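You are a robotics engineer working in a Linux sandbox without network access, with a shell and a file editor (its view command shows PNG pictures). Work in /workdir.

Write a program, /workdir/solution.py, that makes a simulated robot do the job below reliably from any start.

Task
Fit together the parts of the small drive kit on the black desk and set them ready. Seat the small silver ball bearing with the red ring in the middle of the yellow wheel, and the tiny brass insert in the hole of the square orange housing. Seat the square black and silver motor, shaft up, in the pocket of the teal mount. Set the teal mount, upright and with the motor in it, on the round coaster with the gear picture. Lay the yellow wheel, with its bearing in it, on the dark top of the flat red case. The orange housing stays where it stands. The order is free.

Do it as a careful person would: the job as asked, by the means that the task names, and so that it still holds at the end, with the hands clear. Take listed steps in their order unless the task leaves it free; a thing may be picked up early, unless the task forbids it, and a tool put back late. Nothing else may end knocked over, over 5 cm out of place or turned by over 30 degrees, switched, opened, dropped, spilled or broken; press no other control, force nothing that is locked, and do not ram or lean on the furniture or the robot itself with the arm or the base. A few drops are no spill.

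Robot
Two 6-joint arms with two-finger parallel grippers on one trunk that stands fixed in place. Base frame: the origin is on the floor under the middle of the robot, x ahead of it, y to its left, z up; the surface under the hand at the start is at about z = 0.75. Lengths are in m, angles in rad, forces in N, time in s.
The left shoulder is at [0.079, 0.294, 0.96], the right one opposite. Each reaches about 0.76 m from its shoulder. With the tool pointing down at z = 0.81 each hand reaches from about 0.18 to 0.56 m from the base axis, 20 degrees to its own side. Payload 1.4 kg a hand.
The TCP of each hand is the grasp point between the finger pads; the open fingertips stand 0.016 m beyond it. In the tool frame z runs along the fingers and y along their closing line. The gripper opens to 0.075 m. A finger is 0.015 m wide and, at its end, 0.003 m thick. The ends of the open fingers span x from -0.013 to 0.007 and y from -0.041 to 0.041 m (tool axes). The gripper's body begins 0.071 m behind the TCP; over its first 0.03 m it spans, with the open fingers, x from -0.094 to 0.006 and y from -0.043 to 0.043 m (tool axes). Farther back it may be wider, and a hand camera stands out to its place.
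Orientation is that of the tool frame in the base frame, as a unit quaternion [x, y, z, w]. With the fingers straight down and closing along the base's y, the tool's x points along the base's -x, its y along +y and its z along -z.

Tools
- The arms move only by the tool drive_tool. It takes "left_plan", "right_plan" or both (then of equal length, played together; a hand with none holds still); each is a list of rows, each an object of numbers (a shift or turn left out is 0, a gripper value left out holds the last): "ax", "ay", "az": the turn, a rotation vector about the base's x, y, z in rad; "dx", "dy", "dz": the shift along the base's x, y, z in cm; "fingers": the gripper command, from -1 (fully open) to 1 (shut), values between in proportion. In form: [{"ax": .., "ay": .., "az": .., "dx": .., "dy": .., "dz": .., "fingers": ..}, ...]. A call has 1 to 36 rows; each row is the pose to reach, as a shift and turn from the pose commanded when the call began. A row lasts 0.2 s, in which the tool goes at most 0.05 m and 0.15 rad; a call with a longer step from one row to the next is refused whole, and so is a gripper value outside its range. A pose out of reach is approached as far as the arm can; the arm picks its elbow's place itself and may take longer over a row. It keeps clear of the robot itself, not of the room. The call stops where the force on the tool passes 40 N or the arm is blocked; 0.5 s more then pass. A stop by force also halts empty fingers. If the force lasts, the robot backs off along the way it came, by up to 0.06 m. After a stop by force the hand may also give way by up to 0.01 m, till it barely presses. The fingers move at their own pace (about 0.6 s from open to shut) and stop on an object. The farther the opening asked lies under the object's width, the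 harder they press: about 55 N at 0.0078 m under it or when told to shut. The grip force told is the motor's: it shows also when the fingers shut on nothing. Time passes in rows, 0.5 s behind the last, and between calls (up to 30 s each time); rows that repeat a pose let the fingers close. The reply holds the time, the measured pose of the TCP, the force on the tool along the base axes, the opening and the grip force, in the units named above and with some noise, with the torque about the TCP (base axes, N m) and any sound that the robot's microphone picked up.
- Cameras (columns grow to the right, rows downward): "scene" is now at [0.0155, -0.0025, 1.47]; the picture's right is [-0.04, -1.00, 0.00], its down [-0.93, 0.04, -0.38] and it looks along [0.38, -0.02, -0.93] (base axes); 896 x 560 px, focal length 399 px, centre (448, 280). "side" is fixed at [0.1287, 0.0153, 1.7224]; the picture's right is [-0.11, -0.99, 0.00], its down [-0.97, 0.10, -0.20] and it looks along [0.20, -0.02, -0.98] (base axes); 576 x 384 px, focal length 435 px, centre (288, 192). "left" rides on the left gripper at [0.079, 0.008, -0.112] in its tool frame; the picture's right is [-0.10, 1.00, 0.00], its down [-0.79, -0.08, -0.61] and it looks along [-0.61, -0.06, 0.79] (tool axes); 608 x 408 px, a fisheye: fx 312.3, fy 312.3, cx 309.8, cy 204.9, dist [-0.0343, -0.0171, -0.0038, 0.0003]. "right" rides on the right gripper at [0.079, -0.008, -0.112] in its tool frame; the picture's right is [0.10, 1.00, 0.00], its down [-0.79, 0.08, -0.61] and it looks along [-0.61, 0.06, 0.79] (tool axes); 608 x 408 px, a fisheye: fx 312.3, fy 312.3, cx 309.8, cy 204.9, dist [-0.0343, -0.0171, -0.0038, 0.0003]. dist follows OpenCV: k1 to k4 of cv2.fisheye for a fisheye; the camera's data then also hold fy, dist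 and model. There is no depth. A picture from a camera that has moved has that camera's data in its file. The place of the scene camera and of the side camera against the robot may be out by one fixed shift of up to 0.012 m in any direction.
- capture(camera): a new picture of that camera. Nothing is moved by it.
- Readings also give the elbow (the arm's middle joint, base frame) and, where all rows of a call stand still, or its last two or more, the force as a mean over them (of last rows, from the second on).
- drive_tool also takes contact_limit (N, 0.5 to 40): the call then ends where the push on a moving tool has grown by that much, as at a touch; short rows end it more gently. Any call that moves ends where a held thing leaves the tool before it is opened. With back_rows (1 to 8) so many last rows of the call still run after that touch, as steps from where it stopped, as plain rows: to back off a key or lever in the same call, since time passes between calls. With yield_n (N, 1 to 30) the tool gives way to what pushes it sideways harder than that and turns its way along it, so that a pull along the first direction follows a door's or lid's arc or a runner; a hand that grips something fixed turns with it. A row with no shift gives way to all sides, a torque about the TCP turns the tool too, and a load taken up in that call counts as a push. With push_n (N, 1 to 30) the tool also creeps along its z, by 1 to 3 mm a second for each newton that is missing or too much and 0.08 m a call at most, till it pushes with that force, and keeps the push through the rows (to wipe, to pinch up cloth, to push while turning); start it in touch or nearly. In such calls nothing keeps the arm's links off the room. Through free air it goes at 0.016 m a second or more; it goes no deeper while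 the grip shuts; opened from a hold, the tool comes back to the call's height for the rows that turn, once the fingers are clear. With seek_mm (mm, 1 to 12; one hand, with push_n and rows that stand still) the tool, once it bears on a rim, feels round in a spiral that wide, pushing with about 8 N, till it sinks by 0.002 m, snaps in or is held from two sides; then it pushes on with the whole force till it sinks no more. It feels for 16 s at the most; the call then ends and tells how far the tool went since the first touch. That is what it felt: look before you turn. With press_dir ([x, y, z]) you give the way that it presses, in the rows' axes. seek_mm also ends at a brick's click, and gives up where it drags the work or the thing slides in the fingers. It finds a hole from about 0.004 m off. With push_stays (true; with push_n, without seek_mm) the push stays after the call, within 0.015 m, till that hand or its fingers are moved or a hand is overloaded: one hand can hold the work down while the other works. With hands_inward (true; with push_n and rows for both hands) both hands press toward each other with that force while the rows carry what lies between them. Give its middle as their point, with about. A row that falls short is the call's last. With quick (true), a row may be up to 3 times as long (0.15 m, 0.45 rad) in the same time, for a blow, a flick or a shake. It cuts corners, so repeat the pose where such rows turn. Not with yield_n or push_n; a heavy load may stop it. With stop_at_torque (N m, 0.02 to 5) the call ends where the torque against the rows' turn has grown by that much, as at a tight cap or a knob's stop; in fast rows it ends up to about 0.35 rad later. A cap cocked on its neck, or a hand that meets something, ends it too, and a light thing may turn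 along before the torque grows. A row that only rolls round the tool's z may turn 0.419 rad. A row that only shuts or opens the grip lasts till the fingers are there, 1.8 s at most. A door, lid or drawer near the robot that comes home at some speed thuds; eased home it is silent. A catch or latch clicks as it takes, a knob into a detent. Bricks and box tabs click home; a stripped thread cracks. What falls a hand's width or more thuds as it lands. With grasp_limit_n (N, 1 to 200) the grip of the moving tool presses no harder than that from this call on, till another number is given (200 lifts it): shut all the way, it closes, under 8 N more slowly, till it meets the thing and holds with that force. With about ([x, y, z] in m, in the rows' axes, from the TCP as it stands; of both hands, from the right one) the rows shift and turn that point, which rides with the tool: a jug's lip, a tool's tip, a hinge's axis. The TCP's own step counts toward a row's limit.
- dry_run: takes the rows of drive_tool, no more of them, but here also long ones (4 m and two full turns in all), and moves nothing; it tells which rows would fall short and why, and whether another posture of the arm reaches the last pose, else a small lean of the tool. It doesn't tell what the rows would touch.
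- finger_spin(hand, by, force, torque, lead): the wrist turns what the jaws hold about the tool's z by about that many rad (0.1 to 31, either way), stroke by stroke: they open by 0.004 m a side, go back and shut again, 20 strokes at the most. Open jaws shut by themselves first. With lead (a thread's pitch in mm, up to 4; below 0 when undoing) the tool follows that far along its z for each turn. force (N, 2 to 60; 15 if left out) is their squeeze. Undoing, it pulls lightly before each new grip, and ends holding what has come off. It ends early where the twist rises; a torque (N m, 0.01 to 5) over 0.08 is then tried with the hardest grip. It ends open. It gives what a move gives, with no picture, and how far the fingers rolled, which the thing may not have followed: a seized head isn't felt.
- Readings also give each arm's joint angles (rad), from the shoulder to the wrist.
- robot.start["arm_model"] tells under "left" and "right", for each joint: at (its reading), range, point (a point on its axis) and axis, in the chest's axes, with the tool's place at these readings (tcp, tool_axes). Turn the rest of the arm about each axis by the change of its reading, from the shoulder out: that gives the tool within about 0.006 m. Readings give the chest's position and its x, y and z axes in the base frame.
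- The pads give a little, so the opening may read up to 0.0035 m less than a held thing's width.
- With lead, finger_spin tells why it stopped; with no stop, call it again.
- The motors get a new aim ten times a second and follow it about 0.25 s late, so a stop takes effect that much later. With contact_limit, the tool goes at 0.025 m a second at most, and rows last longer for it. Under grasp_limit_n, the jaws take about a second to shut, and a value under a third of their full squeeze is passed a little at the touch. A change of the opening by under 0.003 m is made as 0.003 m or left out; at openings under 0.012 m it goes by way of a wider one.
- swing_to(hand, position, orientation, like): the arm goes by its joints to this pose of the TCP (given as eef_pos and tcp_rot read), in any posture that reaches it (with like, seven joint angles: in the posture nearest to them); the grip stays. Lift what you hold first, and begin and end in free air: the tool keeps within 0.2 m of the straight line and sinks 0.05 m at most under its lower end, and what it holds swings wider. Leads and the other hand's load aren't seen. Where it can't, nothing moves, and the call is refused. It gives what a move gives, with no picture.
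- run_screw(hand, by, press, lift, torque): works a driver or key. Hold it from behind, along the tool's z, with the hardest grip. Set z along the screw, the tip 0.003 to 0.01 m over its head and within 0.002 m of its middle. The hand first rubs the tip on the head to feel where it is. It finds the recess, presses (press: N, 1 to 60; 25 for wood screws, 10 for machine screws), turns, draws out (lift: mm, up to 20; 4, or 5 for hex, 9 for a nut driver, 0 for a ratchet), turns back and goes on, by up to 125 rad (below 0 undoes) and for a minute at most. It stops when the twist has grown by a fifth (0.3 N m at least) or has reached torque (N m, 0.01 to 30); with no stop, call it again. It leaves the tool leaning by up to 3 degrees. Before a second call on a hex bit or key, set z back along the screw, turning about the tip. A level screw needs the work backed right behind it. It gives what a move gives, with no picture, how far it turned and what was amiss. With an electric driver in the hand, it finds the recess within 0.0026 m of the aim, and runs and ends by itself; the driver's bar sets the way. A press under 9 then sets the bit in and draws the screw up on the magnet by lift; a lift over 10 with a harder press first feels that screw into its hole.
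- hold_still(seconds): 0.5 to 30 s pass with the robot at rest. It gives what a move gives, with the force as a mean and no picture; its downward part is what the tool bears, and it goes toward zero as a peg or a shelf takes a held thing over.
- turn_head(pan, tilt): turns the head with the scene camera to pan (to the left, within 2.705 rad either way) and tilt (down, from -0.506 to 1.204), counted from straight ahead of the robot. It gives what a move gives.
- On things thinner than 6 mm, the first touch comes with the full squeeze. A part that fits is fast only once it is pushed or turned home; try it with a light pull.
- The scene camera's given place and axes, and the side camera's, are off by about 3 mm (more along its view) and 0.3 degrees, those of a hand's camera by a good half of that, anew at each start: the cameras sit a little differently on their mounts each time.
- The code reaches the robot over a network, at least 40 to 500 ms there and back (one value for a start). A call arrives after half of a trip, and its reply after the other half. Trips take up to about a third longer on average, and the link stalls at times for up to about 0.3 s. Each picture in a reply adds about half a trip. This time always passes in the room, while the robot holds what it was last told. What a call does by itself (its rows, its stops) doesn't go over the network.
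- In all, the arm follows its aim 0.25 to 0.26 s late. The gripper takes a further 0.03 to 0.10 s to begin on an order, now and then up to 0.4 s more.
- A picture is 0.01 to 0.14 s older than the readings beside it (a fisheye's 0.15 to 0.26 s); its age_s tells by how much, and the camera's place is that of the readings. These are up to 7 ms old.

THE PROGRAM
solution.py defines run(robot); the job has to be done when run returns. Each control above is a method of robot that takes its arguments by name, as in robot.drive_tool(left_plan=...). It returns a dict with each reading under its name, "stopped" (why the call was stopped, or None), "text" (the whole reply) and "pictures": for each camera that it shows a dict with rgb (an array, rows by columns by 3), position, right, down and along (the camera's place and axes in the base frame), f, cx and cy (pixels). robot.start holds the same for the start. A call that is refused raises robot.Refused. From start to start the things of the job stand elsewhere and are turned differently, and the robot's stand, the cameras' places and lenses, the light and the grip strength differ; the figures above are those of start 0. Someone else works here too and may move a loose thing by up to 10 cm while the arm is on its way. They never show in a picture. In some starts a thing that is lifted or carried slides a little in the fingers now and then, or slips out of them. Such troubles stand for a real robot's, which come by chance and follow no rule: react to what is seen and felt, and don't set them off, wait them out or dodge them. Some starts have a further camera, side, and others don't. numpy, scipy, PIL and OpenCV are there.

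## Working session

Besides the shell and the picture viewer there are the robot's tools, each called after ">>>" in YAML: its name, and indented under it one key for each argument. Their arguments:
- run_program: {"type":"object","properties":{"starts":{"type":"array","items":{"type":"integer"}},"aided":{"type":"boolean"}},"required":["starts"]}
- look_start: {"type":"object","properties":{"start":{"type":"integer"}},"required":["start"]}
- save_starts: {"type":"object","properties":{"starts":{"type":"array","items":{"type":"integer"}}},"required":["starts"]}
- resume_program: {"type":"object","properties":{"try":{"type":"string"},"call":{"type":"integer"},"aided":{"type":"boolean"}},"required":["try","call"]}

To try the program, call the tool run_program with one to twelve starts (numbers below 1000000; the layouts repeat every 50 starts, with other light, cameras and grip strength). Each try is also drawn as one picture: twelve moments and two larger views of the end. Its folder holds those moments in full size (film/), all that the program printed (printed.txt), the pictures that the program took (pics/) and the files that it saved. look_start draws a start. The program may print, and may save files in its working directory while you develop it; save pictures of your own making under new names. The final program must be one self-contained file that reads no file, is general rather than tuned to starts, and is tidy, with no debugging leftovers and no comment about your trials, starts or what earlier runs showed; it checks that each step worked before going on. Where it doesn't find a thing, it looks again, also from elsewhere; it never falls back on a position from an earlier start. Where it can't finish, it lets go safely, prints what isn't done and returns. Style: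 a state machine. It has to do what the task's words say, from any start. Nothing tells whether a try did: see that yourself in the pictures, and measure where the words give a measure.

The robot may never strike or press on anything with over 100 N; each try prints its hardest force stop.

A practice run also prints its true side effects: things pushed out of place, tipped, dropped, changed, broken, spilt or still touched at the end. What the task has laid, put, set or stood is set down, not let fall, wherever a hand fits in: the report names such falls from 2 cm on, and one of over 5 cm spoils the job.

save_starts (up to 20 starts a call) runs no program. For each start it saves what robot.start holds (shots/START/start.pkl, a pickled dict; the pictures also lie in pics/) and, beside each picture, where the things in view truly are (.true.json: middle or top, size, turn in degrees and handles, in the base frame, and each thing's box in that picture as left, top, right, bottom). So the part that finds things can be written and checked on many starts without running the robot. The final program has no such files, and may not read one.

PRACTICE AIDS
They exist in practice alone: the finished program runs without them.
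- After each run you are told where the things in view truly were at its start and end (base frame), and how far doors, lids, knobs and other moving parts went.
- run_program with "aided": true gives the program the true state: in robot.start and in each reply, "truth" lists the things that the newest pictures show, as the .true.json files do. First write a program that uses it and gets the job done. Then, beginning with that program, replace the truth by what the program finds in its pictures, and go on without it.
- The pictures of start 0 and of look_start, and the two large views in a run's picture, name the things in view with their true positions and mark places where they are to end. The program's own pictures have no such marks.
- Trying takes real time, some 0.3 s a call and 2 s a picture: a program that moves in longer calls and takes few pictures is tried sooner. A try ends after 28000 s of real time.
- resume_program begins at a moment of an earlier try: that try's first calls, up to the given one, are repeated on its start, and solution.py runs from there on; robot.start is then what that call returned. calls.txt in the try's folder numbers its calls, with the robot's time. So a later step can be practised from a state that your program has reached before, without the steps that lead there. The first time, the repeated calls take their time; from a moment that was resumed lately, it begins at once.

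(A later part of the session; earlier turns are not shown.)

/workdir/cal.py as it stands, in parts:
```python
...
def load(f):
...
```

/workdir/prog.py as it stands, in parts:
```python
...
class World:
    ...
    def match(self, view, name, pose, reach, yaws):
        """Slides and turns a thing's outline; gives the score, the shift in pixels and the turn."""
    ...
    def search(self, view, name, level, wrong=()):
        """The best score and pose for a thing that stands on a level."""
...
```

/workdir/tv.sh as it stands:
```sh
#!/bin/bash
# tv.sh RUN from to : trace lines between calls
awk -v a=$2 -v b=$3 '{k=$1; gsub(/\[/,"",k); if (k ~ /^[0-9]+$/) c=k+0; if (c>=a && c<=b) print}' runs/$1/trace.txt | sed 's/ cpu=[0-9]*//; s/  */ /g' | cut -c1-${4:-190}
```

>>> run_program:
  starts: [33,39,68,86,87,83]
  aided: true

```text
start 33: the program ran to its end; ended at 275 s after 203 calls; force stops 0; side effects: none; picture: runs/023_start33/film.png
truly, at the start (base frame, m): ball bearing middle [0.402, 0.119, 0.753], turned 100.0 degrees; idler wheel middle [0.286, 0.154, 0.758], turned 136.0 degrees; sensor housing middle [0.267, 0.074, 0.762], turned 38.0 degrees; stepper motor middle [0.448, -0.139, 0.78], turned -79.0 degrees; motor mount middle [0.345, -0.149, 0.762], turned 154.0 degrees; coaster middle [0.412, -0.029, 0.754], turned 88.0 degrees; memory card case middle [0.502, 0.131, 0.76], turned 84.0 degrees; moon lamp power button middle [0.638, -0.162, 0.806], slid to -0.0 (shut 0.0, open 0.002); mouse mat middle [0.432, 0.42, 0.751], turned -48.0 degrees; moon lamp middle [0.685, -0.135, 0.893], turned -60.0 degrees; marker pen middle [0.678, 0.077, 0.845], turned 0.0 degrees; marker pen middle [0.678, 0.043, 0.835], turned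 0.0 degrees; computer mouse middle [0.47, 0.46, 0.771], turned -40.0 degrees; marker pen middle [0.712, 0.077, 0.85], turned 0.0 degrees; pen cup middle [0.695, 0.06, 0.802], turned 0.0 degrees; marker pen middle [0.712, 0.043, 0.84], turned 0.0 degrees
truly, at the end (base frame, m): ball bearing middle [0.502, 0.132, 0.786], turned 164.0 degrees; idler wheel middle [0.502, 0.133, 0.778], turned -159.0 degrees; threaded insert middle [0.27, 0.069, 0.774], turned 58.0 degrees; sensor housing middle [0.269, 0.07, 0.762], turned 37.0 degrees; stepper motor middle [0.413, -0.026, 0.793], turned -61.0 degrees; motor mount middle [0.412, -0.027, 0.77], turned -151.0 degrees; coaster middle [0.412, -0.029, 0.754], turned 88.0 degrees; memory card case middle [0.502, 0.131, 0.76], turned 84.0 degrees; mouse mat middle [0.432, 0.42, 0.751], turned -48.0 degrees; computer mouse middle [0.47, 0.46, 0.771], turned -40.0 degrees; small printer print head middle [0.51, -0.505, 0.778], slid to 0.0 (shut -0.135, open 0.005); keyboard enter key middle [0.242, 0.708, 0.772], slid to -0.0 (shut 0.0, open 0.002); small printer arm middle [0.531, -0.51, 0.777], slid to -0.0003 (shut -0.112, open 0.08); wide monitor power button middle [0.597, 0.571, 0.924], slid to -0.0 (shut 0.0, open 0.002); keyboard escape key middle [0.268, 0.738, 0.772], slid to -0.0 (shut 0.0, open 0.002); round sign middle [0.45, -0.435, 0.626], turned -90.0 degrees
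truly, parts that move: moon lamp power button slides from 0 (shut) to 2 (open) mm: -0 at the start, -0 to -0 on the way, -0 at the end; keyboard enter key slides from 0 (shut) to 2 (open) mm: -0 at the start, -0 to -0 on the way, -0 at the end; keyboard escape key slides from 0 (shut) to 2 (open) mm: -0 at the start, -0 to -0 on the way, -0 at the end; wide monitor power button slides from 0 (shut) to 2 (open) mm: -0 at the start, -0 to -0 on the way, -0 at the end; small printer print head slides from -135 (shut) to 5 (open) mm: 0 at the start, 0 to 0 on the way, 0 at the end; small printer arm slides from -112 (shut) to 80 (open) mm: -0.3 at the start, -0.3 to -0.3 on the way, -0.3 at the end; small printer bed slides from -10 (shut) to 120 (open) mm: -0 at the start, -0 to -0 on the way, -0 at the end; upright monitor power button slides from 0 (shut) to 2 (open) mm: -0 at the start, -0 to -0 on the way, -0 at the end
The kit is fitted together and set ready.

start 39: the program ran to its end; ended at 319 s after 236 calls; force stops 0; side effects: none; picture: runs/023_start39/film.png
truly, at the start (base frame, m): ball bearing middle [0.44, 0.106, 0.753], turned -165.0 degrees; idler wheel middle [0.263, 0.154, 0.758], turned 9.0 degrees; threaded insert middle [0.507, 0.173, 0.754], turned -69.0 degrees; sensor housing middle [0.353, 0.128, 0.762], turned -27.0 degrees; stepper motor middle [0.318, -0.169, 0.78], turned 136.0 degrees; motor mount middle [0.308, -0.056, 0.762], turned -132.0 degrees; coaster middle [0.454, -0.07, 0.754], turned -25.0 degrees; memory card case middle [0.547, 0.101, 0.76], turned -177.0 degrees; mouse mat middle [0.432, 0.42, 0.751], turned -48.0 degrees; computer mouse middle [0.47, 0.46, 0.771], turned -40.0 degrees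; marker pen middle [0.678, 0.077, 0.845], turned 0.0 degrees; moon lamp power button middle [0.638, -0.162, 0.806], slid to -0.0 (shut 0.0, open 0.002); moon lamp middle [0.685, -0.135, 0.893], turned -60.0 degrees; marker pen middle [0.678, 0.043, 0.835], turned 0.0 degrees; marker pen middle [0.712, 0.077, 0.85], turned 0.0 degrees; upright monitor power button middle [0.72, 0.208, 0.809], slid to -0.0 (shut 0.0, open 0.002)
truly, at the end (base frame, m): ball bearing middle [0.55, 0.099, 0.786], turned -135.0 degrees; idler wheel middle [0.55, 0.099, 0.778], turned 69.0 degrees; threaded insert middle [0.354, 0.128, 0.774], turned 169.0 degrees; sensor housing middle [0.353, 0.128, 0.762], turned -28.0 degrees; stepper motor middle [0.456, -0.071, 0.793], turned -180.0 degrees; motor mount middle [0.456, -0.07, 0.77], turned -89.0 degrees; coaster middle [0.454, -0.07, 0.754], turned -25.0 degrees; memory card case middle [0.547, 0.101, 0.76], turned -177.0 degrees; mouse mat middle [0.432, 0.42, 0.751], turned -48.0 degrees; computer mouse middle [0.47, 0.46, 0.771], turned -40.0 degrees; small printer print head middle [0.51, -0.505, 0.778], slid to 0.0 (shut -0.135, open 0.005); keyboard enter key middle [0.242, 0.708, 0.772], slid to -0.0 (shut 0.0, open 0.002); small printer arm middle [0.531, -0.51, 0.777], slid to -0.0003 (shut -0.112, open 0.08); keyboard escape key middle [0.268, 0.738, 0.772], slid to -0.0 (shut 0.0, open 0.002); wide monitor power button middle [0.597, 0.571, 0.924], slid to -0.0 (shut 0.0, open 0.002); keyboard middle [0.172, 0.76, 0.762], turned -41.0 degrees
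truly, parts that move: moon lamp power button slides from 0 (shut) to 2 (open) mm: -0 at the start, -0 to -0 on the way, -0 at the end; upright monitor power button slides from 0 (shut) to 2 (open) mm: -0 at the start, -0 to -0 on the way, -0 at the end; wide monitor power button slides from 0 (shut) to 2 (open) mm: -0 at the start, -0 to -0 on the way, -0 at the end; small printer print head slides from -135 (shut) to 5 (open) mm: 0 at the start, 0 to 0 on the way, 0 at the end; small printer arm slides from -112 (shut) to 80 (open) mm: -0.3 at the start, -0.3 to -0.3 on the way, -0.3 at the end; small printer bed slides from -10 (shut) to 120 (open) mm: -0 at the start, -0 to -0 on the way, -0 at the end; keyboard enter key slides from 0 (shut) to 2 (open) mm: -0 at the start, -0 to -0 on the way, -0 at the end; keyboard escape key slides from 0 (shut) to 2 (open) mm: -0 at the start, -0 to -0 on the way, -0 at the end
The kit is fitted together and set ready.

start 68: the program ran to its end; ended at 263 s after 190 calls; force stops 0; side effects: none; picture: runs/023_start68/film.png
truly, at the start (base frame, m): ball bearing middle [0.535, 0.143, 0.753], turned -76.0 degrees; idler wheel middle [0.449, 0.169, 0.758], turned -72.0 degrees; threaded insert middle [0.628, 0.055, 0.754], turned -48.0 degrees; sensor housing middle [0.413, 0.083, 0.762], turned -121.0 degrees; stepper motor middle [0.484, -0.177, 0.78], turned -24.0 degrees; motor mount middle [0.395, -0.02, 0.762], turned 177.0 degrees; coaster middle [0.521, -0.027, 0.754], turned -109.0 degrees; memory card case middle [0.63, 0.12, 0.76], turned 0.0 degrees; mouse mat middle [0.532, 0.42, 0.751], turned -48.0 degrees
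truly, at the end (base frame, m): ball bearing middle [0.634, 0.12, 0.786], turned -113.0 degrees; idler wheel middle [0.633, 0.12, 0.778], turned -71.0 degrees; threaded insert middle [0.417, 0.08, 0.774], turned -78.0 degrees; sensor housing middle [0.416, 0.081, 0.762], turned -121.0 degrees; stepper motor middle [0.522, -0.028, 0.793], turned 30.0 degrees; motor mount middle [0.523, -0.027, 0.77], turned -151.0 degrees; coaster middle [0.521, -0.027, 0.754], turned -108.0 degrees; memory card case middle [0.63, 0.12, 0.76], turned 0.0 degrees; mouse mat middle [0.532, 0.42, 0.751], turned -48.0 degrees; keyboard enter key middle [0.342, 0.708, 0.772], slid to -0.0 (shut 0.0, open 0.002); computer mouse middle [0.57, 0.46, 0.771], turned -40.0 degrees; keyboard escape key middle [0.368, 0.738, 0.772], slid to -0.0 (shut 0.0, open 0.002); keyboard middle [0.272, 0.76, 0.762], turned -41.0 degrees; small printer print head middle [0.61, -0.505, 0.778], slid to 0.0 (shut -0.135, open 0.005); small printer arm middle [0.631, -0.51, 0.777], slid to -0.0003 (shut -0.112, open 0.08)
truly, parts that move: keyboard enter key slides from 0 (shut) to 2 (open) mm: -0 at the start, -0 to -0 on the way, -0 at the end; keyboard escape key slides from 0 (shut) to 2 (open) mm: -0 at the start, -0 to -0 on the way, -0 at the end; keyboard space key slides from 0 (shut) to 2 (open) mm: -0 at the start, -0 to -0 on the way, -0 at the end; small printer print head slides from -135 (shut) to 5 (open) mm: 0 at the start, 0 to 0 on the way, 0 at the end; small printer arm slides from -112 (shut) to 80 (open) mm: -0.3 at the start, -0.3 to -0.3 on the way, -0.3 at the end; moon lamp power button slides from 0 (shut) to 2 (open) mm: -0 at the start, -0 to -0 on the way, -0 at the end; upright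 monitor power button slides from 0 (shut) to 2 (open) mm: -0 at the start, -0 to -0 on the way, -0 at the end; small printer bed slides from -10 (shut) to 120 (open) mm: -0 at the start, -0 to -0 on the way, -0 at the end
The kit is fitted together and set ready.

start 86: the program ran to its end; ended at 307 s after 174 calls; force stops 0; side effects: none; picture: runs/023_start86/film.png
truly, at the start (base frame, m): ball bearing middle [0.423, 0.132, 0.753], turned 174.0 degrees; idler wheel middle [0.281, 0.193, 0.758], turned -103.0 degrees; sensor housing middle [0.284, 0.114, 0.762], turned 162.0 degrees; stepper motor middle [0.45, -0.177, 0.78], turned 123.0 degrees; motor mount middle [0.295, 0.008, 0.762], turned -152.0 degrees; coaster middle [0.421, 0.037, 0.754], turned -104.0 degrees; memory card case middle [0.515, 0.179, 0.76], turned -6.0 degrees; moon lamp middle [0.685, -0.085, 0.893], turned -60.0 degrees; mouse mat middle [0.432, 0.47, 0.751], turned -48.0 degrees; moon lamp power button middle [0.638, -0.112, 0.806], slid to -0.0 (shut 0.0, open 0.002); marker pen middle [0.678, 0.127, 0.845], turned 0.0 degrees; marker pen middle [0.678, 0.093, 0.835], turned 0.0 degrees
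truly, at the end (base frame, m): ball bearing middle [0.518, 0.179, 0.786], turned 174.0 degrees; idler wheel middle [0.517, 0.179, 0.778], turned -43.0 degrees; threaded insert middle [0.285, 0.111, 0.774], turned -162.0 degrees; sensor housing middle [0.285, 0.112, 0.762], turned 162.0 degrees; stepper motor middle [0.421, 0.038, 0.793], turned 60.0 degrees; motor mount middle [0.421, 0.037, 0.77], turned 150.0 degrees; coaster middle [0.421, 0.037, 0.754], turned -104.0 degrees; memory card case middle [0.515, 0.179, 0.76], turned -6.0 degrees; mouse mat middle [0.432, 0.47, 0.751], turned -48.0 degrees; computer mouse middle [0.47, 0.51, 0.771], turned -40.0 degrees; small printer print head middle [0.51, -0.455, 0.778], slid to 0.0 (shut -0.135, open 0.005); small printer arm middle [0.531, -0.46, 0.777], slid to -0.0003 (shut -0.112, open 0.08); keyboard enter key middle [0.242, 0.758, 0.772], slid to -0.0 (shut 0.0, open 0.002); wide monitor power button middle [0.597, 0.621, 0.924], slid to -0.0 (shut 0.0, open 0.002); round sign middle [0.45, -0.385, 0.626], turned -90.0 degrees; small printer bed middle [0.454, -0.385, 0.619], slid to -0.0 (shut -0.01, open 0.12)
truly, parts that move: moon lamp power button slides from 0 (shut) to 2 (open) mm: -0 at the start, -0 to -0 on the way, -0 at the end; keyboard enter key slides from 0 (shut) to 2 (open) mm: -0 at the start, -0 to -0 on the way, -0 at the end; wide monitor power button slides from 0 (shut) to 2 (open) mm: -0 at the start, -0 to -0 on the way, -0 at the end; keyboard escape key slides from 0 (shut) to 2 (open) mm: -0 at the start, -0 to -0 on the way, -0 at the end; small printer print head slides from -135 (shut) to 5 (open) mm: 0 at the start, 0 to 0 on the way, 0 at the end; small printer arm slides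 from -112 (shut) to 80 (open) mm: -0.3 at the start, -0.3 to -0.3 on the way, -0.3 at the end; small printer bed slides from -10 (shut) to 120 (open) mm: -0 at the start, -0 to -0 on the way, -0 at the end; small printer start button slides from 0 (shut) to 2 (open) mm: -0 at the start, -0 to -0 on the way, -0 at the end
The kit is fitted together and set ready.

start 87: the program ran to its end; ended at 311 s after 224 calls; force stops 0; side effects: none; picture: runs/023_start87/film.png
truly, at the start (base frame, m): ball bearing middle [0.513, -0.021, 0.753], turned 0.0 degrees; idler wheel middle [0.403, 0.102, 0.758], turned 21.0 degrees; sensor housing middle [0.432, 0.002, 0.762], turned 22.0 degrees; stepper motor middle [0.503, -0.092, 0.78], turned -115.0 degrees; motor mount middle [0.397, -0.103, 0.762], turned -124.0 degrees; coaster middle [0.6, -0.07, 0.754], turned 0.0 degrees; memory card case middle [0.635, 0.06, 0.76], turned -82.0 degrees; mouse mat middle [0.532, 0.37, 0.751], turned -48.0 degrees; computer mouse middle [0.57, 0.41, 0.771], turned -40.0 degrees
truly, at the end (base frame, m): ball bearing middle [0.639, 0.06, 0.786], turned 31.0 degrees; idler wheel middle [0.639, 0.06, 0.778], turned 52.0 degrees; threaded insert middle [0.437, -0.001, 0.774], turned 83.0 degrees; sensor housing middle [0.435, 0.0, 0.762], turned 23.0 degrees; stepper motor middle [0.604, -0.071, 0.793], turned -151.0 degrees; motor mount middle [0.603, -0.07, 0.77], turned -150.0 degrees; coaster middle [0.6, -0.069, 0.754], turned 0.0 degrees; memory card case middle [0.635, 0.06, 0.76], turned -82.0 degrees; keyboard enter key middle [0.342, 0.658, 0.772], slid to -0.0 (shut 0.0, open 0.002); keyboard space key middle [0.2, 0.719, 0.772], slid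 to -0.0 (shut 0.0, open 0.002); keyboard middle [0.272, 0.71, 0.762], turned -41.0 degrees; mouse mat middle [0.532, 0.37, 0.751], turned -48.0 degrees; computer mouse middle [0.57, 0.41, 0.771], turned -40.0 degrees; small printer print head middle [0.61, -0.555, 0.778], slid to 0.0 (shut -0.135, open 0.005)
truly, parts that move: keyboard enter key slides from 0 (shut) to 2 (open) mm: -0 at the start, -0 to -0 on the way, -0 at the end; keyboard escape key slides from 0 (shut) to 2 (open) mm: -0 at the start, -0 to -0 on the way, -0 at the end; small printer print head slides from -135 (shut) to 5 (open) mm: 0 at the start, 0 to 0 on the way, 0 at the end; keyboard space key slides from 0 (shut) to 2 (open) mm: -0 at the start, -0 to -0 on the way, -0 at the end; moon lamp power button slides from 0 (shut) to 2 (open) mm: -0 at the start, -0 to -0 on the way, -0 at the end; upright monitor power button slides from 0 (shut) to 2 (open) mm: -0 at the start, -0 to -0 on the way, -0 at the end; keyboard shift key slides from 0 (shut) to 2 (open) mm: -0 at the start, -0 to -0 on the way, -0 at the end; wide monitor power button slides from 0 (shut) to 2 (open) mm: -0 at the start, -0 to -0 on the way, -0 at the end
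The kit is fitted together and set ready.

start 83: the program ran to its end; ended at 266 s after 190 calls; force stops 0; side effects: none; picture: runs/023_start83/film.png
truly, at the start (base frame, m): ball bearing middle [0.402, 0.119, 0.753], turned 100.0 degrees; idler wheel middle [0.286, 0.154, 0.758], turned 136.0 degrees; sensor housing middle [0.267, 0.074, 0.762], turned 38.0 degrees; stepper motor middle [0.448, -0.139, 0.78], turned -79.0 degrees; motor mount middle [0.345, -0.149, 0.762], turned 154.0 degrees; coaster middle [0.412, -0.029, 0.754], turned 88.0 degrees; memory card case middle [0.502, 0.131, 0.76], turned 84.0 degrees; mouse mat middle [0.432, 0.42, 0.751], turned -48.0 degrees; computer mouse middle [0.47, 0.46, 0.771], turned -40.0 degrees; marker pen middle [0.678, 0.077, 0.845], turned 0.0 degrees; marker pen middle [0.678, 0.043, 0.835], turned 0.0 degrees; marker pen middle [0.712, 0.077, 0.85], turned 0.0 degrees; upright monitor power button middle [0.72, 0.208, 0.809], slid to -0.0 (shut 0.0, open 0.002); moon lamp power button middle [0.638, -0.162, 0.806], slid to -0.0 (shut 0.0, open 0.002); moon lamp middle [0.685, -0.135, 0.893], turned -60.0 degrees; pen cup middle [0.695, 0.06, 0.802], turned 0.0 degrees
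truly, at the end (base frame, m): ball bearing middle [0.503, 0.131, 0.786], turned 160.0 degrees; idler wheel middle [0.504, 0.13, 0.778], turned -165.0 degrees; threaded insert middle [0.268, 0.075, 0.774], turned -133.0 degrees; sensor housing middle [0.267, 0.074, 0.762], turned 38.0 degrees; stepper motor middle [0.413, -0.029, 0.793], turned -60.0 degrees; motor mount middle [0.412, -0.028, 0.77], turned -150.0 degrees; coaster middle [0.412, -0.029, 0.754], turned 88.0 degrees; memory card case middle [0.502, 0.131, 0.76], turned 84.0 degrees; mouse mat middle [0.432, 0.42, 0.751], turned -48.0 degrees; computer mouse middle [0.47, 0.46, 0.771], turned -40.0 degrees; small printer print head middle [0.51, -0.505, 0.778], slid to 0.0 (shut -0.135, open 0.005); small printer arm middle [0.531, -0.51, 0.777], slid to -0.0003 (shut -0.112, open 0.08); keyboard enter key middle [0.242, 0.708, 0.772], slid to -0.0 (shut 0.0, open 0.002); keyboard escape key middle [0.268, 0.738, 0.772], slid to -0.0 (shut 0.0, open 0.002); wide monitor power button middle [0.597, 0.571, 0.924], slid to -0.0 (shut 0.0, open 0.002); round sign middle [0.45, -0.435, 0.626], turned -90.0 degrees
truly, parts that move: upright monitor power button slides from 0 (shut) to 2 (open) mm: -0 at the start, -0 to -0 on the way, -0 at the end; moon lamp power button slides from 0 (shut) to 2 (open) mm: -0 at the start, -0 to -0 on the way, -0 at the end; wide monitor power button slides from 0 (shut) to 2 (open) mm: -0 at the start, -0 to -0 on the way, -0 at the end; small printer print head slides from -135 (shut) to 5 (open) mm: 0 at the start, 0 to 0 on the way, 0 at the end; small printer arm slides from -112 (shut) to 80 (open) mm: -0.3 at the start, -0.3 to -0.3 on the way, -0.3 at the end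; small printer bed slides from -10 (shut) to 120 (open) mm: -0 at the start, -0 to -0 on the way, -0 at the end; small printer start button slides from 0 (shut) to 2 (open) mm: -0 at the start, -0 to -0 on the way, -0 at the end; keyboard enter key slides from 0 (shut) to 2 (open) mm: -0 at the start, -0 to -0 on the way, -0 at the end
The kit is fitted together and set ready.
```

```bash
cd /workdir && export OMP_NUM_THREADS=1 OPENBLAS_NUM_THREADS=1 && python summ.py 023; cat summ.py; cat g2.py
```

```text
runs/023_start33 t=275 calls=203 OK 
   4:insert>housing l38/15 c1.27 ggg L 
   58:bearing>wheel l0/-30 c0.17 g L 
   96:motor>mount r0/102 c0.30 SEEK@98 
   103:motor>mount r0/106 c0.33 g L 
   140:wheel>case l34/-60 c0.82 g L 
   171:mount>coaster r0/334 c0.28 g L
runs/023_start39 t=318 calls=236 OK 
   4:insert>housing l0/90 c0.31 g LLL 
   63:bearing>wheel l0/-15 c0.17 g L 
   95:motor>mount r0/46 c0.21 g L 
   130:wheel>case l34/-60 c0.82 g L 
   159:mount>coaster r0/48 c0.30 g SEEK_HOST@181 PUT_DOWN@182 L 
   203:mount>coaster r0/45 c0.32 g L
runs/023_start68 t=263 calls=190 OK 
   4:insert>housing l38/0 c0.98 g L 
   39:bearing>wheel l8/0 c0.35 SEEK@44 
   50:bearing>wheel l0/15 c0.21 gg L 
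   91:motor>mount r0/336 c0.24 g L 
   128:wheel>case l34/0 c0.76 g L 
   160:mount>coaster r20/-3 c0.63 g L
runs/023_start83 t=266 calls=190 OK 
   4:insert>housing r38/15 c1.20 SEEK@9 
   16:insert>housing r38/0 c0.86 g L 
   56:bearing>wheel l0/-30 c0.17 g L 
   89:motor>mount r0/102 c0.30 g L 
   126:wheel>case l34/-60 c0.82 g L 
   158:mount>coaster r0/334 c0.28 g L
runs/023_start86 t=306 calls=174 OK 
   4:insert>housing l38/0 c0.86 g L 
   41:bearing>wheel l0/30 c0.20 g L 
   76:motor>mount r8/32 c0.35 g L 
   113:wheel>case l34/-60 c0.83 g L 
   142:mount>coaster l0/27 c0.33 g L
runs/023_start87 t=310 calls=224 OK 
   4:insert>housing l30/0 c0.71 gg LL 
   70:bearing>wheel r20/45 c0.53 g LLL 
   121:motor>mount r8/64 c0.38 g L 
   158:wheel>case l38/-45 c0.92 g L 
   192:mount>coaster r30/56 c0.80 g L
"""summ.py RUNPREFIX: one line of states per try"""
import sys,glob,re,pickle,numpy as np
from instr import _TN
for d in sorted(glob.glob('runs/'+sys.argv[1]+'_start*'),key=lambda d:int(d.split('start')[1])):
    T=open(d+'/trace.txt').read(); out=[]
    for m in re.finditer(r'^\[(\d+) t=(\d+) cpu=\d+\] (\w+) ?(\w*)(.*)$',T,re.M):
        k,t,s,p,x=m.groups()
        if s=='approach': x=x.split(); out.append(f'\n   {k}:{p}>{x[-1]} {x[0][0]}{x[2]}/{x[4]} c{x[6]}')
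        elif s=='lower': out.append('L')
        elif s=='grasp': out.append('g')
        elif s not in ('close_in','choose','survey','align','grasp','release','check','begin','carry','report'): out.append(f'{s.upper()}@{k}')
    print(d,f't={t} calls={k}',open(d+'/printed.txt').read().strip()[-300:].replace('The kit is fitted together and set ready.','OK'),' '.join(out).replace('L L','LL').replace('L L','LL').replace('g g','gg').replace('g g','gg'))
import sys,glob,re,numpy as np
part=sys.argv[1]; rows=[]
for d in sorted(glob.glob('runs/0[12][0-9]_start*/trace.txt')):
    if d<'runs/016' or d.startswith('runs/020'): continue
    L=open(d).read().split('\n'); tilt=None
    for i,l in enumerate(L):
        m=re.search(r'approach (\w+) (\w+) tilt (-?\d+)',l)
        if m: tilt=int(m[3])
        if re.search(r'\] grasp '+part,l):
            b=[x for x in L[:i] if 'tip-p' in x][-1]; n=next((x for x in L[i+1:i+4] if ' in [' in x),''); c=next((x for x in L[i+3:i+9] if ' in [' in x),'') if n else ''
            f=lambda x,k:(re.search(k+r' (\[.*?\])',x) or [0,''])[1]
            rows.append((tilt,f"{d[5:-10]:12} t{tilt:3} tip-p {f(b,'tip-p'):16} went {f(L[i+1],'went'):17} w {L[i+1].split()[-1]:5} in {f(n,' in'):17} lean {f(n,'lean'):12} later {f(c,' in')}"))
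for t,r in sorted(rows):
    if t>=int(sys.argv[2]): print(r)
```

```bash
cd /workdir && export OMP_NUM_THREADS=1 OPENBLAS_NUM_THREADS=1 && python g2.py insert -30 | grep 023; python g2.py bearing -30 | grep 023; ./tv.sh 023_start39 170 204 200
```

```text
023_start39  t  0 tip-p [0.4 1.0 3.7]    went [-1.6 -0.6 0.0]   w 7.6   in [1.3 0.0 19.6]    lean [-0.0 0.1]   later [1.3 0.0 19.6]
023_start87  t 30 tip-p [2.6 -1.0 5.7]   went [0.5 -0.5 -0.2]   w 7.3   in [7.0 -0.0 19.2]   lean [-0.3 0.1]   later [7.0 0.0 19.1]
023_start87  t 30 tip-p [2.8 0.3 6.8]    went [2.1 -1.1 2.8]    w 7.3   in                   lean              later 
023_start33  t 38 tip-p [2.6 -0.9 5.9]   went [0.4 0.2 -0.4]    w 7.6   in                   lean              later 
023_start33  t 38 tip-p [3.2 0.3 6.3]    went [0.1 1.0 -0.0]    w 7.6   in [8.2 0.1 18.9]    lean [-0.0 0.1]   later [8.2 0.1 18.9]
023_start33  t 38 tip-p [3.5 0.0 7.6]    went [0.9 -0.8 0.5]    w 7.6   in                   lean              later 
023_start68  t 38 tip-p [2.5 1.7 6.6]    went [1.0 -1.1 0.2]    w 7.5   in [8.4 -0.0 19.2]   lean [0.1 -0.1]   later [8.3 -0.0 19.2]
023_start83  t 38 tip-p [4.1 0.5 7.1]    went [-0.5 1.5 0.5]    w 7.8   in [9.0 0.0 19.9]    lean [0.1 0.1]    later [8.9 0.0 20.1]
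023_start86  t 38 tip-p [2.9 0.9 7.2]    went [-0.1 -0.2 0.1]   w 7.7   in [8.1 -0.0 20.1]   lean [0.0 -0.0]   later [8.1 -0.0 20.0]
023_start33  t  0 tip-p [-0.8 -0.6 3.0]  went [0.3 0.4 -0.3]    w 20.2  in [0.8 0.0 18.8]    lean [0.0 0.0]    later [0.8 0.0 18.8]
023_start39  t  0 tip-p [0.6 -0.3 3.7]   went [-1.0 0.8 -0.7]   w 20.5  in [0.7 -0.2 18.9]   lean [0.1 -0.2]   later [0.7 -0.2 18.9]
023_start68  t  0 tip-p [-1.3 0.7 2.5]   went [-0.2 0.2 -0.1]   w 20.7  in [-0.3 -0.0 18.4]  lean [0.2 -0.4]   later [-0.3 -0.0 18.4]
023_start68  t  0 tip-p [0.7 -1.2 3.4]   went [0.3 0.0 2.6]     w 20.7  in                   lean              later 
023_start83  t  0 tip-p [0.1 -0.3 3.7]   went [0.7 0.7 0.4]     w 20.3  in [1.8 0.0 20.0]    lean [0.3 -0.1]   later [1.8 0.0 19.9]
023_start86  t  0 tip-p [-0.7 -0.4 3.0]  went [-0.2 0.8 0.3]    w 20.5  in [1.0 -0.1 19.3]   lean [0.1 -0.0]   later [1.0 -0.1 19.3]
023_start87  t 20 tip-p [3.0 1.1 5.2]    went [0.4 -0.9 0.4]    w 20.6  in [5.6 0.2 20.3]    lean [-0.1 0.2]   later [5.7 0.2 20.3]
 170 grip [0.0] went [-0.2 0.0 0.0] F[1.9 2.6 0.3] w 55.1
 171 right coa mou mot | p-h [-87.1 118.1 0.1] lean [0.1 -0.1] yaw -41.9 in [0.9 0.3 24.2] w 55.1 TRUE [-87.0 118.1 0.5]
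 172 follow n5 err [-0.1 -0.1 -1.0] went [0.0 0.0 13.1] F[0.6 -0.1 -5.1] w 55.1
[172 t=228] carry mount
 173 right coa mou mot | p-h [-86.9 118.3 13.1] lean [0.1 -0.1] yaw -41.9 in [1.0 0.2 24.2] w 55.1 TRUE [-86.9 118.2 12.5]
 174 scene hou ins cas whe !BEA
 175 follow n3 err [-0.2 -0.8 -0.9] went [-0.1 -0.7 8.0] F[0.9 0.1 -6.4] w 55.1
 176 follow n26 err [-0.4 -0.3 1.9] went [135.8 -14.6 -0.5] F[-4.1 -2.4 -2.9] w 55.1
[176 t=236] align mount
 177 right coa cas whe bea mou mot | p-h [-0.3 -11.5 20.9] lean [-3.4 0.8] yaw -29.4 in [-0.3 0.2 25.9] w 55.1 TRUE [-1.7 -11.3 20.5]
 178 follow n4 err [0.1 0.6 1.4] went [6.6 10.1 -2.0] F[5.1 2.0 -3.8] w 55.1
 179 right coa cas whe bea mou mot | p-h [2.4 2.1 22.2] lean [-0.5 -0.5] yaw -30.4 in [-0.4 0.1 25.9] w 55.1 TRUE [-1.6 -3.2 17.5]
 180 follow n3 err [0.8 -1.0 0.3] went [-2.2 -1.7 -8.0] F[-2.2 -1.5 -1.2] w 55.1
 181 right !CAS mou mot | p-h [1.4 -0.4 14.0] lean [-0.3 -0.1] yaw -30.2 in [-0.4 0.1 25.9] w 55.1 TRUE [-2.0 -4.6 9.5]
[181 t=240] seek_host mount
 182 scene coa hou ins cas whe !BEA
[182 t=240] put_down mount
[182 t=240] carry mount
 183 right coa cas whe bea mou mot
 184 scene hou !INS cas whe !BEA
 185 follow n3 err [-2.8 -0.9 -6.5] went [-2.7 -0.8 5.6] F[0.9 1.2 -4.5] w 55.1
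 186 follow n3 err [1.1 0.7 -0.1] went [5.0 1.9 8.0] F[9.9 4.3 -4.4] w 55.1
 187 follow n32 err [1.6 1.0 1.3] went [-135.6 47.7 3.1] F[-3.5 -3.8 -2.5] w 55.1
[187 t=252] align mount
 188 right coa mou mot
 189 follow n4 err [0.7 0.3 1.5] went [-5.1 -5.3 -14.1] F[0.2 0.3 -1.5] w 55.1
 190 right coa mou mot
 191 follow n3 err [0.2 -0.0 0.8] went [-0.7 -0.4 -5.1] F[0.3 -0.3 -2.3] w 55.1
 192 right coa mou mot
[192 t=255] lower mount
 193 follow n4 err [-0.6 -0.6 1.2] went [-0.8 -0.6 -3.9] F[-0.8 -0.6 0.0] w 55.1
[193 t=257] release mount
 194 nudge [-0.0 -0.0 -3.7] went [0.0 0.4 -0.2] F[-1.4 -2.7 0.7] w 55.1
 195 nudge [-0.0 -0.0 -3.5] went [0.3 0.1 -0.2] F[-0.8 -1.7 1.9] w 55.1
 196 grip [68.0] went [-0.2 -0.3 0.7] F[-0.2 -1.2 0.3] w 68.0
 197 follow n5 err [-0.2 -0.6 -0.6] went [0.0 -0.4 19.5] F[1.1 0.5 -2.1] w 68.0
[197 t=262] check mount
 198 right coa mou mot
 199 follow n7 err [0.2 -0.2 -0.0] went [0.8 0.4 62.8] F[3.0 2.3 -1.9] w 68.0
 200 follow n8 err [0.1 0.6 -0.9] went [-58.2 58.9 -2.4] F[2.6 2.8 -0.5] w 74.9
 201 right coa mou mot hou ins
[201 t=267] survey mount
 202 follow n19 err [0.1 0.0 2.4] went [-17.9 -432.1 129.9] F[3.0 0.6 0.0] w 74.9
 203 scene coa mou mot hou ins cas whe !BEA
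[203 t=272] choose mount
[203 t=272] approach mount right tilt 0 head 45 cost 0.32 -> coaster
 204 follow n17 err [-0.5 0.3 1.2] went [76.8 374.4 -127.9] F[-3.0 -3.3 0.3] w 74.9
```

```bash
cd /workdir && export OMP_NUM_THREADS=1 OPENBLAS_NUM_THREADS=1 && cat show.py | head -50; timeout 500 python show.py runs/023_start39 177,179,181,183 0
```

```text
"""show.py RUNDIR calls,.. [radius] [--new] [--raw]: crops round the fingertips with the fitted model"""
import sys; from replay import *; from z import *
A=[x for x in sys.argv[1:] if not x.startswith('--')]
ks=[int(x) for x in A[1].split(',')]; r=int(A[2]) if len(A)>2 else 70; ims={}
def on(M,J,F,s,v):
    if F.k in ks:
        z=1 if r==0 else 3
        im=overlay(M,J.world,v,z) if '--raw' not in sys.argv else cv2.resize(v.rgb[...,::-1].astype(np.uint8),None,fx=z,fy=z,interpolation=cv2.INTER_CUBIC)
        if r:
            c=v.project(M.mapped(J.world.pose(v.camera),M.TIP)[0] if v.camera in M.SIDES else J.world.pose(J.step.part)[:3,3])*z; im=cv2.copyMakeBorder(im,600,600,600,600,0); x,y=int(c[0])+600,int(c[1])+600
            im=cv2.resize(im[y-r*z:y+r*z,x-r*z:x+r*z],(450,450),interpolation=cv2.INTER_AREA)
        else: im=cv2.resize(im,(608,408))
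        cv2.putText(im,str(F.k),(4,18),0,.6,(255,255,255),1); ims[F.k]=im
replay(A[0],-1,0,max(ks),'--new' in sys.argv,on)
grid(list(ims.values()),min(len(ims),4 if r else 3),'v/a.png')
```

View /workdir/v/a.png

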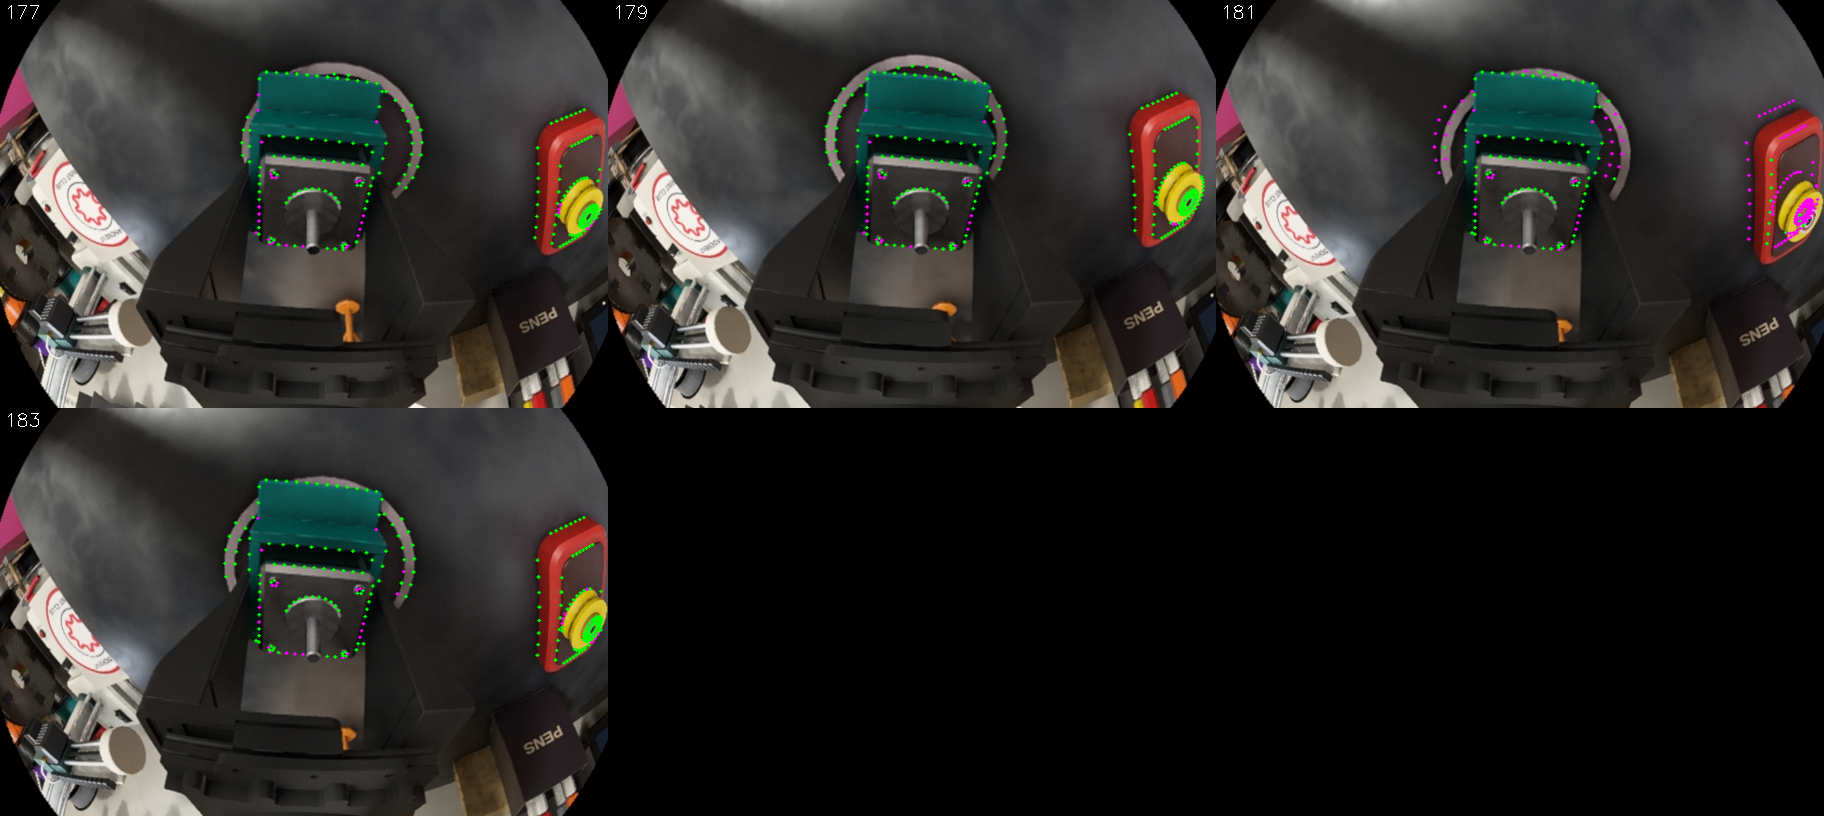

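```bash
cd /workdir && cat > q4.py <<'E'
import glob,re,numpy as np,collections
n=collections.Counter()
for d in sorted(glob.glob('runs/0[12][0-9]_start*/trace.txt')):
    if d<'runs/016' or d[5:8] in('020','021','022'): continue
    part=None
    for l in open(d):
        m=re.match(r'\[\d+ t=\d+.*?\] (\w+) ?(\w*)',l)
        if m: st,part=m[1],m[2]
        m=re.search(r'p-h \[(.*?)\].*TRUE \[(.*?)\]',l)
        if m:
            a,b=(np.array(x.split(),float) for x in m.groups())
            if np.hypot(*b[:2])<20:
                n[part]+=1
                if np.linalg.norm(a-b)>2.2: print(d[5:-10],st,part,(a-b).round(1),l[:60].strip())
print(n)
E
python q4.py; python - <<'E'
import pickle,numpy as np
L=pickle.load(open('/workdir/runs/023_start39/log.pkl','rb'))
print(type(L),len(L))
for k in range(175,184):
    e=L[k]
    print(k,[type(x) for x in e] if isinstance(e,(tuple,list)) else e.keys())
    break
E
```

```text
016_start10 check mount [ 5.8 -0.7 -3.6] 198 right coa mou mot hou ins cas | p-h [4.4 -1.1 3.9] le
016_start11 check insert [ 3.   0.1 -1.8] 33 left mou whe hou ins cas mot bea | p-h [3.0 0.1 17.7]
016_start11 check bearing [-0.5  1.   1.9] 71 left coa mou whe bea hou ins | p-h [-1.5 0.7 14.4] lea
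016_start11 check wheel [ 2.8  0.  -0.6] 149 left cas whe bea | p-h [4.8 -1.0 19.4] lean [1.3 -0.2
017_start12 check wheel [ 2.4 -0.3 -1. ] 144 left coa cas whe bea | p-h [7.4 -1.4 19.0] lean [0.7
017_start13 check insert [-0.4  2.3 -0.6] 41 left mou whe hou ins cas !MOT bea | p-h [1.0 2.3 18.9]
017_start13 check insert [-2.1  1.8  0.3] 44 left coa mou whe hou ins cas !MOT | p-h [-0.8 2.4 19.8
017_start13 align bearing [-1.5 -0.8  1.4] 93 left coa mou whe hou ins cas bea | p-h [-0.6 -0.3 23.9
017_start13 align bearing [-1.9  0.6  1.1] 111 left mou whe hou ins cas bea | p-h [-1.4 -0.3 23.6] l
017_start13 align bearing [-1.9 -0.1  1.4] 141 left mou whe hou ins cas bea | p-h [-1.0 0.4 23.9] le
017_start13 check wheel [ 2.9  0.6 -0.6] 249 left cas whe bea | p-h [5.9 -0.5 19.4] lean [1.0 -0.5
017_start14 check wheel [ 2.3 -0.2 -0.6] 135 left coa cas whe bea | p-h [6.3 -0.2 19.4] lean [1.0
017_start18 check insert [6.8 0.1 0.5] 47 left coa mou whe hou cas bea | p-h [8.2 -0.3 20.0] lea
017_start18 check insert [ 6.7 -4.3  0.9] 50 left coa mou whe !HOU ins cas mot bea | p-h [7.7 -5.3
017_start18 check insert [6.7 4.9 0.3] 52 left coa mou !HOU ins cas mot bea | p-h [8.0 5.5 19.8]
017_start18 approach insert [ 8.2 -0.2  0.1] 56 left coa mou whe hou ins bea | p-h [9.6 -0.6 19.6] lea
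017_start18 approach insert [ 8.2 -0.1  0. ] 59 left coa mou whe hou ins cas bea | p-h [9.6 -0.5 19.5]
017_start18 approach insert [ 8.2 -0.1  0. ] 62 left mou whe hou ins cas bea | p-h [9.6 -0.5 19.5] lea
017_start18 approach insert [ 8.2 -0.1  0.1] 69 left mou whe hou ins cas bea | p-h [9.6 -0.5 19.6] lea
017_start18 approach insert [ 8.3 -0.2  0.1] 76 left mou whe !HOU ins cas bea | p-h [9.7 -0.6 19.6] le
017_start18 grasp insert [ 8.4  0.  -0.8] 78 left mou whe !HOU cas bea ins | p-h [9.3 0.5 19.7] lea
017_start18 carry insert [ 8.3  0.5 -0.5] 80 left mou whe !HOU cas bea ins | p-h [8.3 0.5 31.0] lea
017_start18 align insert [ 8.   0.4 -1. ] 84 left mou whe !HOU cas bea ins | p-h [-0.1 0.5 38.5] le
017_start19 check mount [ 7.  -0.4 -3. ] 179 right coa mou mot cas whe | p-h [8.2 0.3 4.5] lean [-
017_start19 check mount [ 0.8  5.8 -2.4] 182 right mou mot cas | p-h [0.2 7.1 5.1] lean [0.7 -0.2]
017_start20 check mount [ 5.6 -0.4 -2.2] 324 left coa mot | p-h [8.8 -0.6 5.3] lean [-0.8 0.4] yaw
017_start22 check wheel [ 2.1 -0.4 -0.7] 152 left coa cas whe bea | p-h [8.4 -0.9 19.3] lean [1.0
017_start23 check insert [ 0.1 -2.2  0.1] 39 left mou whe !HOU ins cas bea | p-h [0.8 -2.9 19.6] le
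017_start23 check insert [-0.7 -2.1  0.4] 42 left mou whe !HOU ins cas mot bea | p-h [-0.1 -2.9 19.
017_start23 check bearing [-1.6  0.1  1.9] 73 left mou whe bea hou ins mot | p-h [-1.6 0.1 14.4] lea
017_start23 check wheel [ 3.1 -0.2 -1.1] 144 left coa cas whe bea | p-h [6.0 -2.3 18.9] lean [0.4
018_start15 align bearing [ 1.7 -0.3 -2.1] 86 left mou whe hou ins bea | p-h [1.3 -1.7 27.4] lean [-
018_start15 check wheel [ 2.5  0.3 -0.3] 167 left coa cas whe bea | p-h [6.4 1.2 19.7] lean [1.5 -
018_start15 check mount [ 4.   0.5 -1.5] 196 right coa mot cas whe | p-h [5.8 -0.5 6.0] lean [0.2
018_start18 check wheel [ 2.1  0.1 -0.9] 163 left cas whe bea | p-h [3.1 1.1 19.1] lean [1.1 -0.7]
018_start18 check mount [ 4.4 -0.7 -4.1] 196 right coa mou mot hou ins cas whe | p-h [7.8 -2.7 3.4
018_start18 check mount [ 0.3  2.6 -2.9] 199 right coa mou mot | p-h [1.8 6.3 4.6] lean [0.1 1.1]
018_start20 check mount [ 7.1 -2.1 -2.2] 202 left coa mot | p-h [8.8 -0.6 5.3] lean [0.9 1.0] yaw
018_start21 check wheel [ 2.5 -0.3 -0.5] 157 left coa cas whe bea | p-h [5.5 -1.2 19.5] lean [0.9
018_start24 check mount [ 5.3 -0.6 -3.6] 167 right coa mou mot cas | p-h [6.7 -0.2 3.9] lean [0.0
018_start24 check mount [ 0.   2.  -1.4] 170 right coa mou mot cas | p-h [-0.6 3.3 6.1] lean [0.4
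018_start25 check wheel [ 2.5  0.3 -0.9] 155 left coa cas whe bea | p-h [7.5 -0.8 19.1] lean [0.5
018_start26 lower insert [ 1.7 -0.1 -1.4] 33 left mou whe hou cas bea ins | p-h [1.7 -0.1 19.1] lea
018_start26 check insert [ 3.2  0.1 -2.3] 38 left coa mou whe hou ins cas bea | p-h [4.6 -0.3 17.2]
018_start26 check wheel [ 2.5 -0.7 -0.4] 153 left coa cas whe bea | p-h [7.5 -1.7 19.6] lean [1.1
018_start26 check mount [ 4.7 -2.  -1. ] 184 left coa mot cas whe bea | p-h [3.7 -0.3 6.5] lean [0
019_start27 check wheel [ 2.5 -0.2 -0.6] 154 left coa cas whe bea | p-h [4.5 -0.1 19.4] lean [0.7
019_start29 check insert [ 1.7 -0.3 -2.6] 33 left mou hou ins cas mot bea | p-h [0.3 0.1 16.9] lean
019_start30 check bearing [-1.4 -0.7  2.5] 84 left whe bea hou cas | p-h [-0.7 0.0 15.0] lean [1.1 -
019_start30 check wheel [ 2.3 -0.1 -1. ] 153 left cas whe bea | p-h [6.3 -2.1 19.0] lean [1.1 -0.3
019_start31 check wheel [ 2.9  0.2 -0.8] 156 left cas whe bea | p-h [3.9 -0.8 19.2] lean [0.5 -0.1
019_start33 check bearing [-1.4  0.8  2.2] 69 left mou whe bea hou | p-h [0.0 0.4 14.7] lean [1.3 -0
019_start34 check bearing [-1.4 -0.   3.1] 83 left whe bea | p-h [-2.8 -0.0 15.6] lean [0.6 -0.7] ti
019_start34 check wheel [ 3.   0.3 -0.6] 160 right cas whe bea | p-h [6.2 0.5 19.4] lean [1.4 0.1]
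019_start35 check wheel [ 3.  -0.7 -1. ] 134 left coa cas whe bea | p-h [4.0 -0.7 19.0] lean [0.7
019_start35 check mount [ 4.2  0.5 -2.5] 165 right coa !MOU mot hou cas | p-h [5.9 -0.5 5.0] lean
019_start36 lower insert [ 2.4 -0.2 -0.5] 44 left coa mou whe hou cas bea | p-h [-0.2 1.3 23.0] lea
019_start37 align mount [-2.2 -0.4  0.1] 201 right coa cas whe mou mot | p-h [-1.8 4.7 22.6] lean
019_start37 align mount [-2.2 -0.3 -0.5] 203 right coa cas whe mou mot | p-h [-0.5 2.3 17.0] lean
019_start38 check motor [ 2.4  1.1 -1.1] 120 right coa mou mot | p-h [2.9 0.2 3.9] lean [-1.3 -0.7
019_start38 check wheel [ 2.4 -0.3 -0.6] 154 left coa cas whe bea | p-h [2.4 0.7 19.4] lean [0.5 -
019_start38 check mount [ 4.7  1.6 -2. ] 191 right coa mot cas whe | p-h [6.9 1.5 5.5] lean [0.9 -
023_start33 check insert [ 3.4 -0.5 -1.7] 53 left coa mou whe hou ins cas bea | p-h [4.6 0.2 17.8]
023_start33 check bearing [-1.2  0.5  2.8] 91 left mou whe bea hou ins | p-h [-1.2 0.5 15.3] lean [1
023_start33 align wheel [ 2.4 -1.7 -1.2] 159 left cas whe | p-h [-0.7 -3.6 34.8] lean [-0.8 0.4] i
023_start33 align wheel [ 2.1 -1.4 -1.5] 161 left cas whe | p-h [-0.8 -0.2 26.5] lean [0.0 0.1] in
023_start39 align mount [4.  5.3 4.7] 179 right coa cas whe bea mou mot | p-h [2.4 2.1 22.2] le
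023_start39 align mount [3.4 4.2 4.5] 181 right !CAS mou mot | p-h [1.4 -0.4 14.0] lean [-0.3 -
023_start68 check insert [ 3.5  0.2 -1.8] 34 left coa mou whe hou ins cas bea | p-h [4.9 -0.2 17.7]
023_start68 check wheel [ 2.7  0.1 -0.6] 155 left cas whe bea | p-h [5.7 0.0 19.4] lean [0.6 0.0]
023_start68 align mount [-2.1  0.  -1. ] 177 right coa hou ins cas whe mou mot | p-h [-1.5 3.1 23.
023_start83 align insert [ 2.4  0.2 -0.9] 39 right coa hou cas bea | p-h [-4.5 -8.9 35.6] lean [0.3
023_start83 align insert [ 2.5 -0.3 -1.3] 41 right hou cas bea | p-h [-0.7 -0.1 34.2] lean [0.0 -0.
023_start83 align insert [ 2.3  0.  -1. ] 43 right hou cas bea | p-h [-0.9 0.2 28.5] lean [0.2 -0.0
023_start83 lower insert [ 3.3 -0.2 -0.8] 46 right hou cas bea ins | p-h [1.1 0.2 19.7] lean [0.4 -
023_start83 check bearing [-1.   0.1  2.6] 84 left mou whe bea hou ins | p-h [-2.4 0.5 15.1] lean [0
023_start83 check wheel [ 2.3  0.  -0.7] 153 left cas whe bea | p-h [4.3 -1.0 19.3] lean [0.9 -0.5
023_start86 check insert [ 2.9 -0.1 -1.4] 35 left coa mou whe hou ins cas bea | p-h [3.8 -0.6 18.1]
023_start86 check wheel [ 2.2 -0.6 -0.5] 137 left cas whe bea | p-h [4.2 -0.6 19.5] lean [1.0 -0.2
023_start87 align insert [ 2.3  0.1 -0.3] 41 left mou whe hou cas mot bea | p-h [-1.5 4.8 39.2] lea
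023_start87 align insert [ 2.8 -0.5 -0.3] 43 left coa mou whe hou cas mot bea | p-h [-0.8 -0.3 33.2
023_start87 align insert [ 2.3 -0.1 -0.3] 45 left coa mou whe hou cas mot bea | p-h [0.6 -1.1 31.2]
023_start87 align insert [ 2.6 -0.2 -0.1] 47 left coa mou whe hou cas mot bea | p-h [-0.5 -0.8 28.4
023_start87 lower insert [ 3.3  0.8 -1.8] 51 left coa mou whe hou cas ins | p-h [0.7 -0.7 21.7] lea
023_start87 check motor [ 2.1 -0.6 -0.3] 153 right coa mou mot hou ins | p-h [1.3 -1.2 4.7] lean [
Counter({'bearing': 396, 'insert': 302, 'motor': 261, 'mount': 200, 'wheel': 194})
<class 'list'> 237
175 [<class 'str'>, <class 'dict'>, <class 'dict'>]
```

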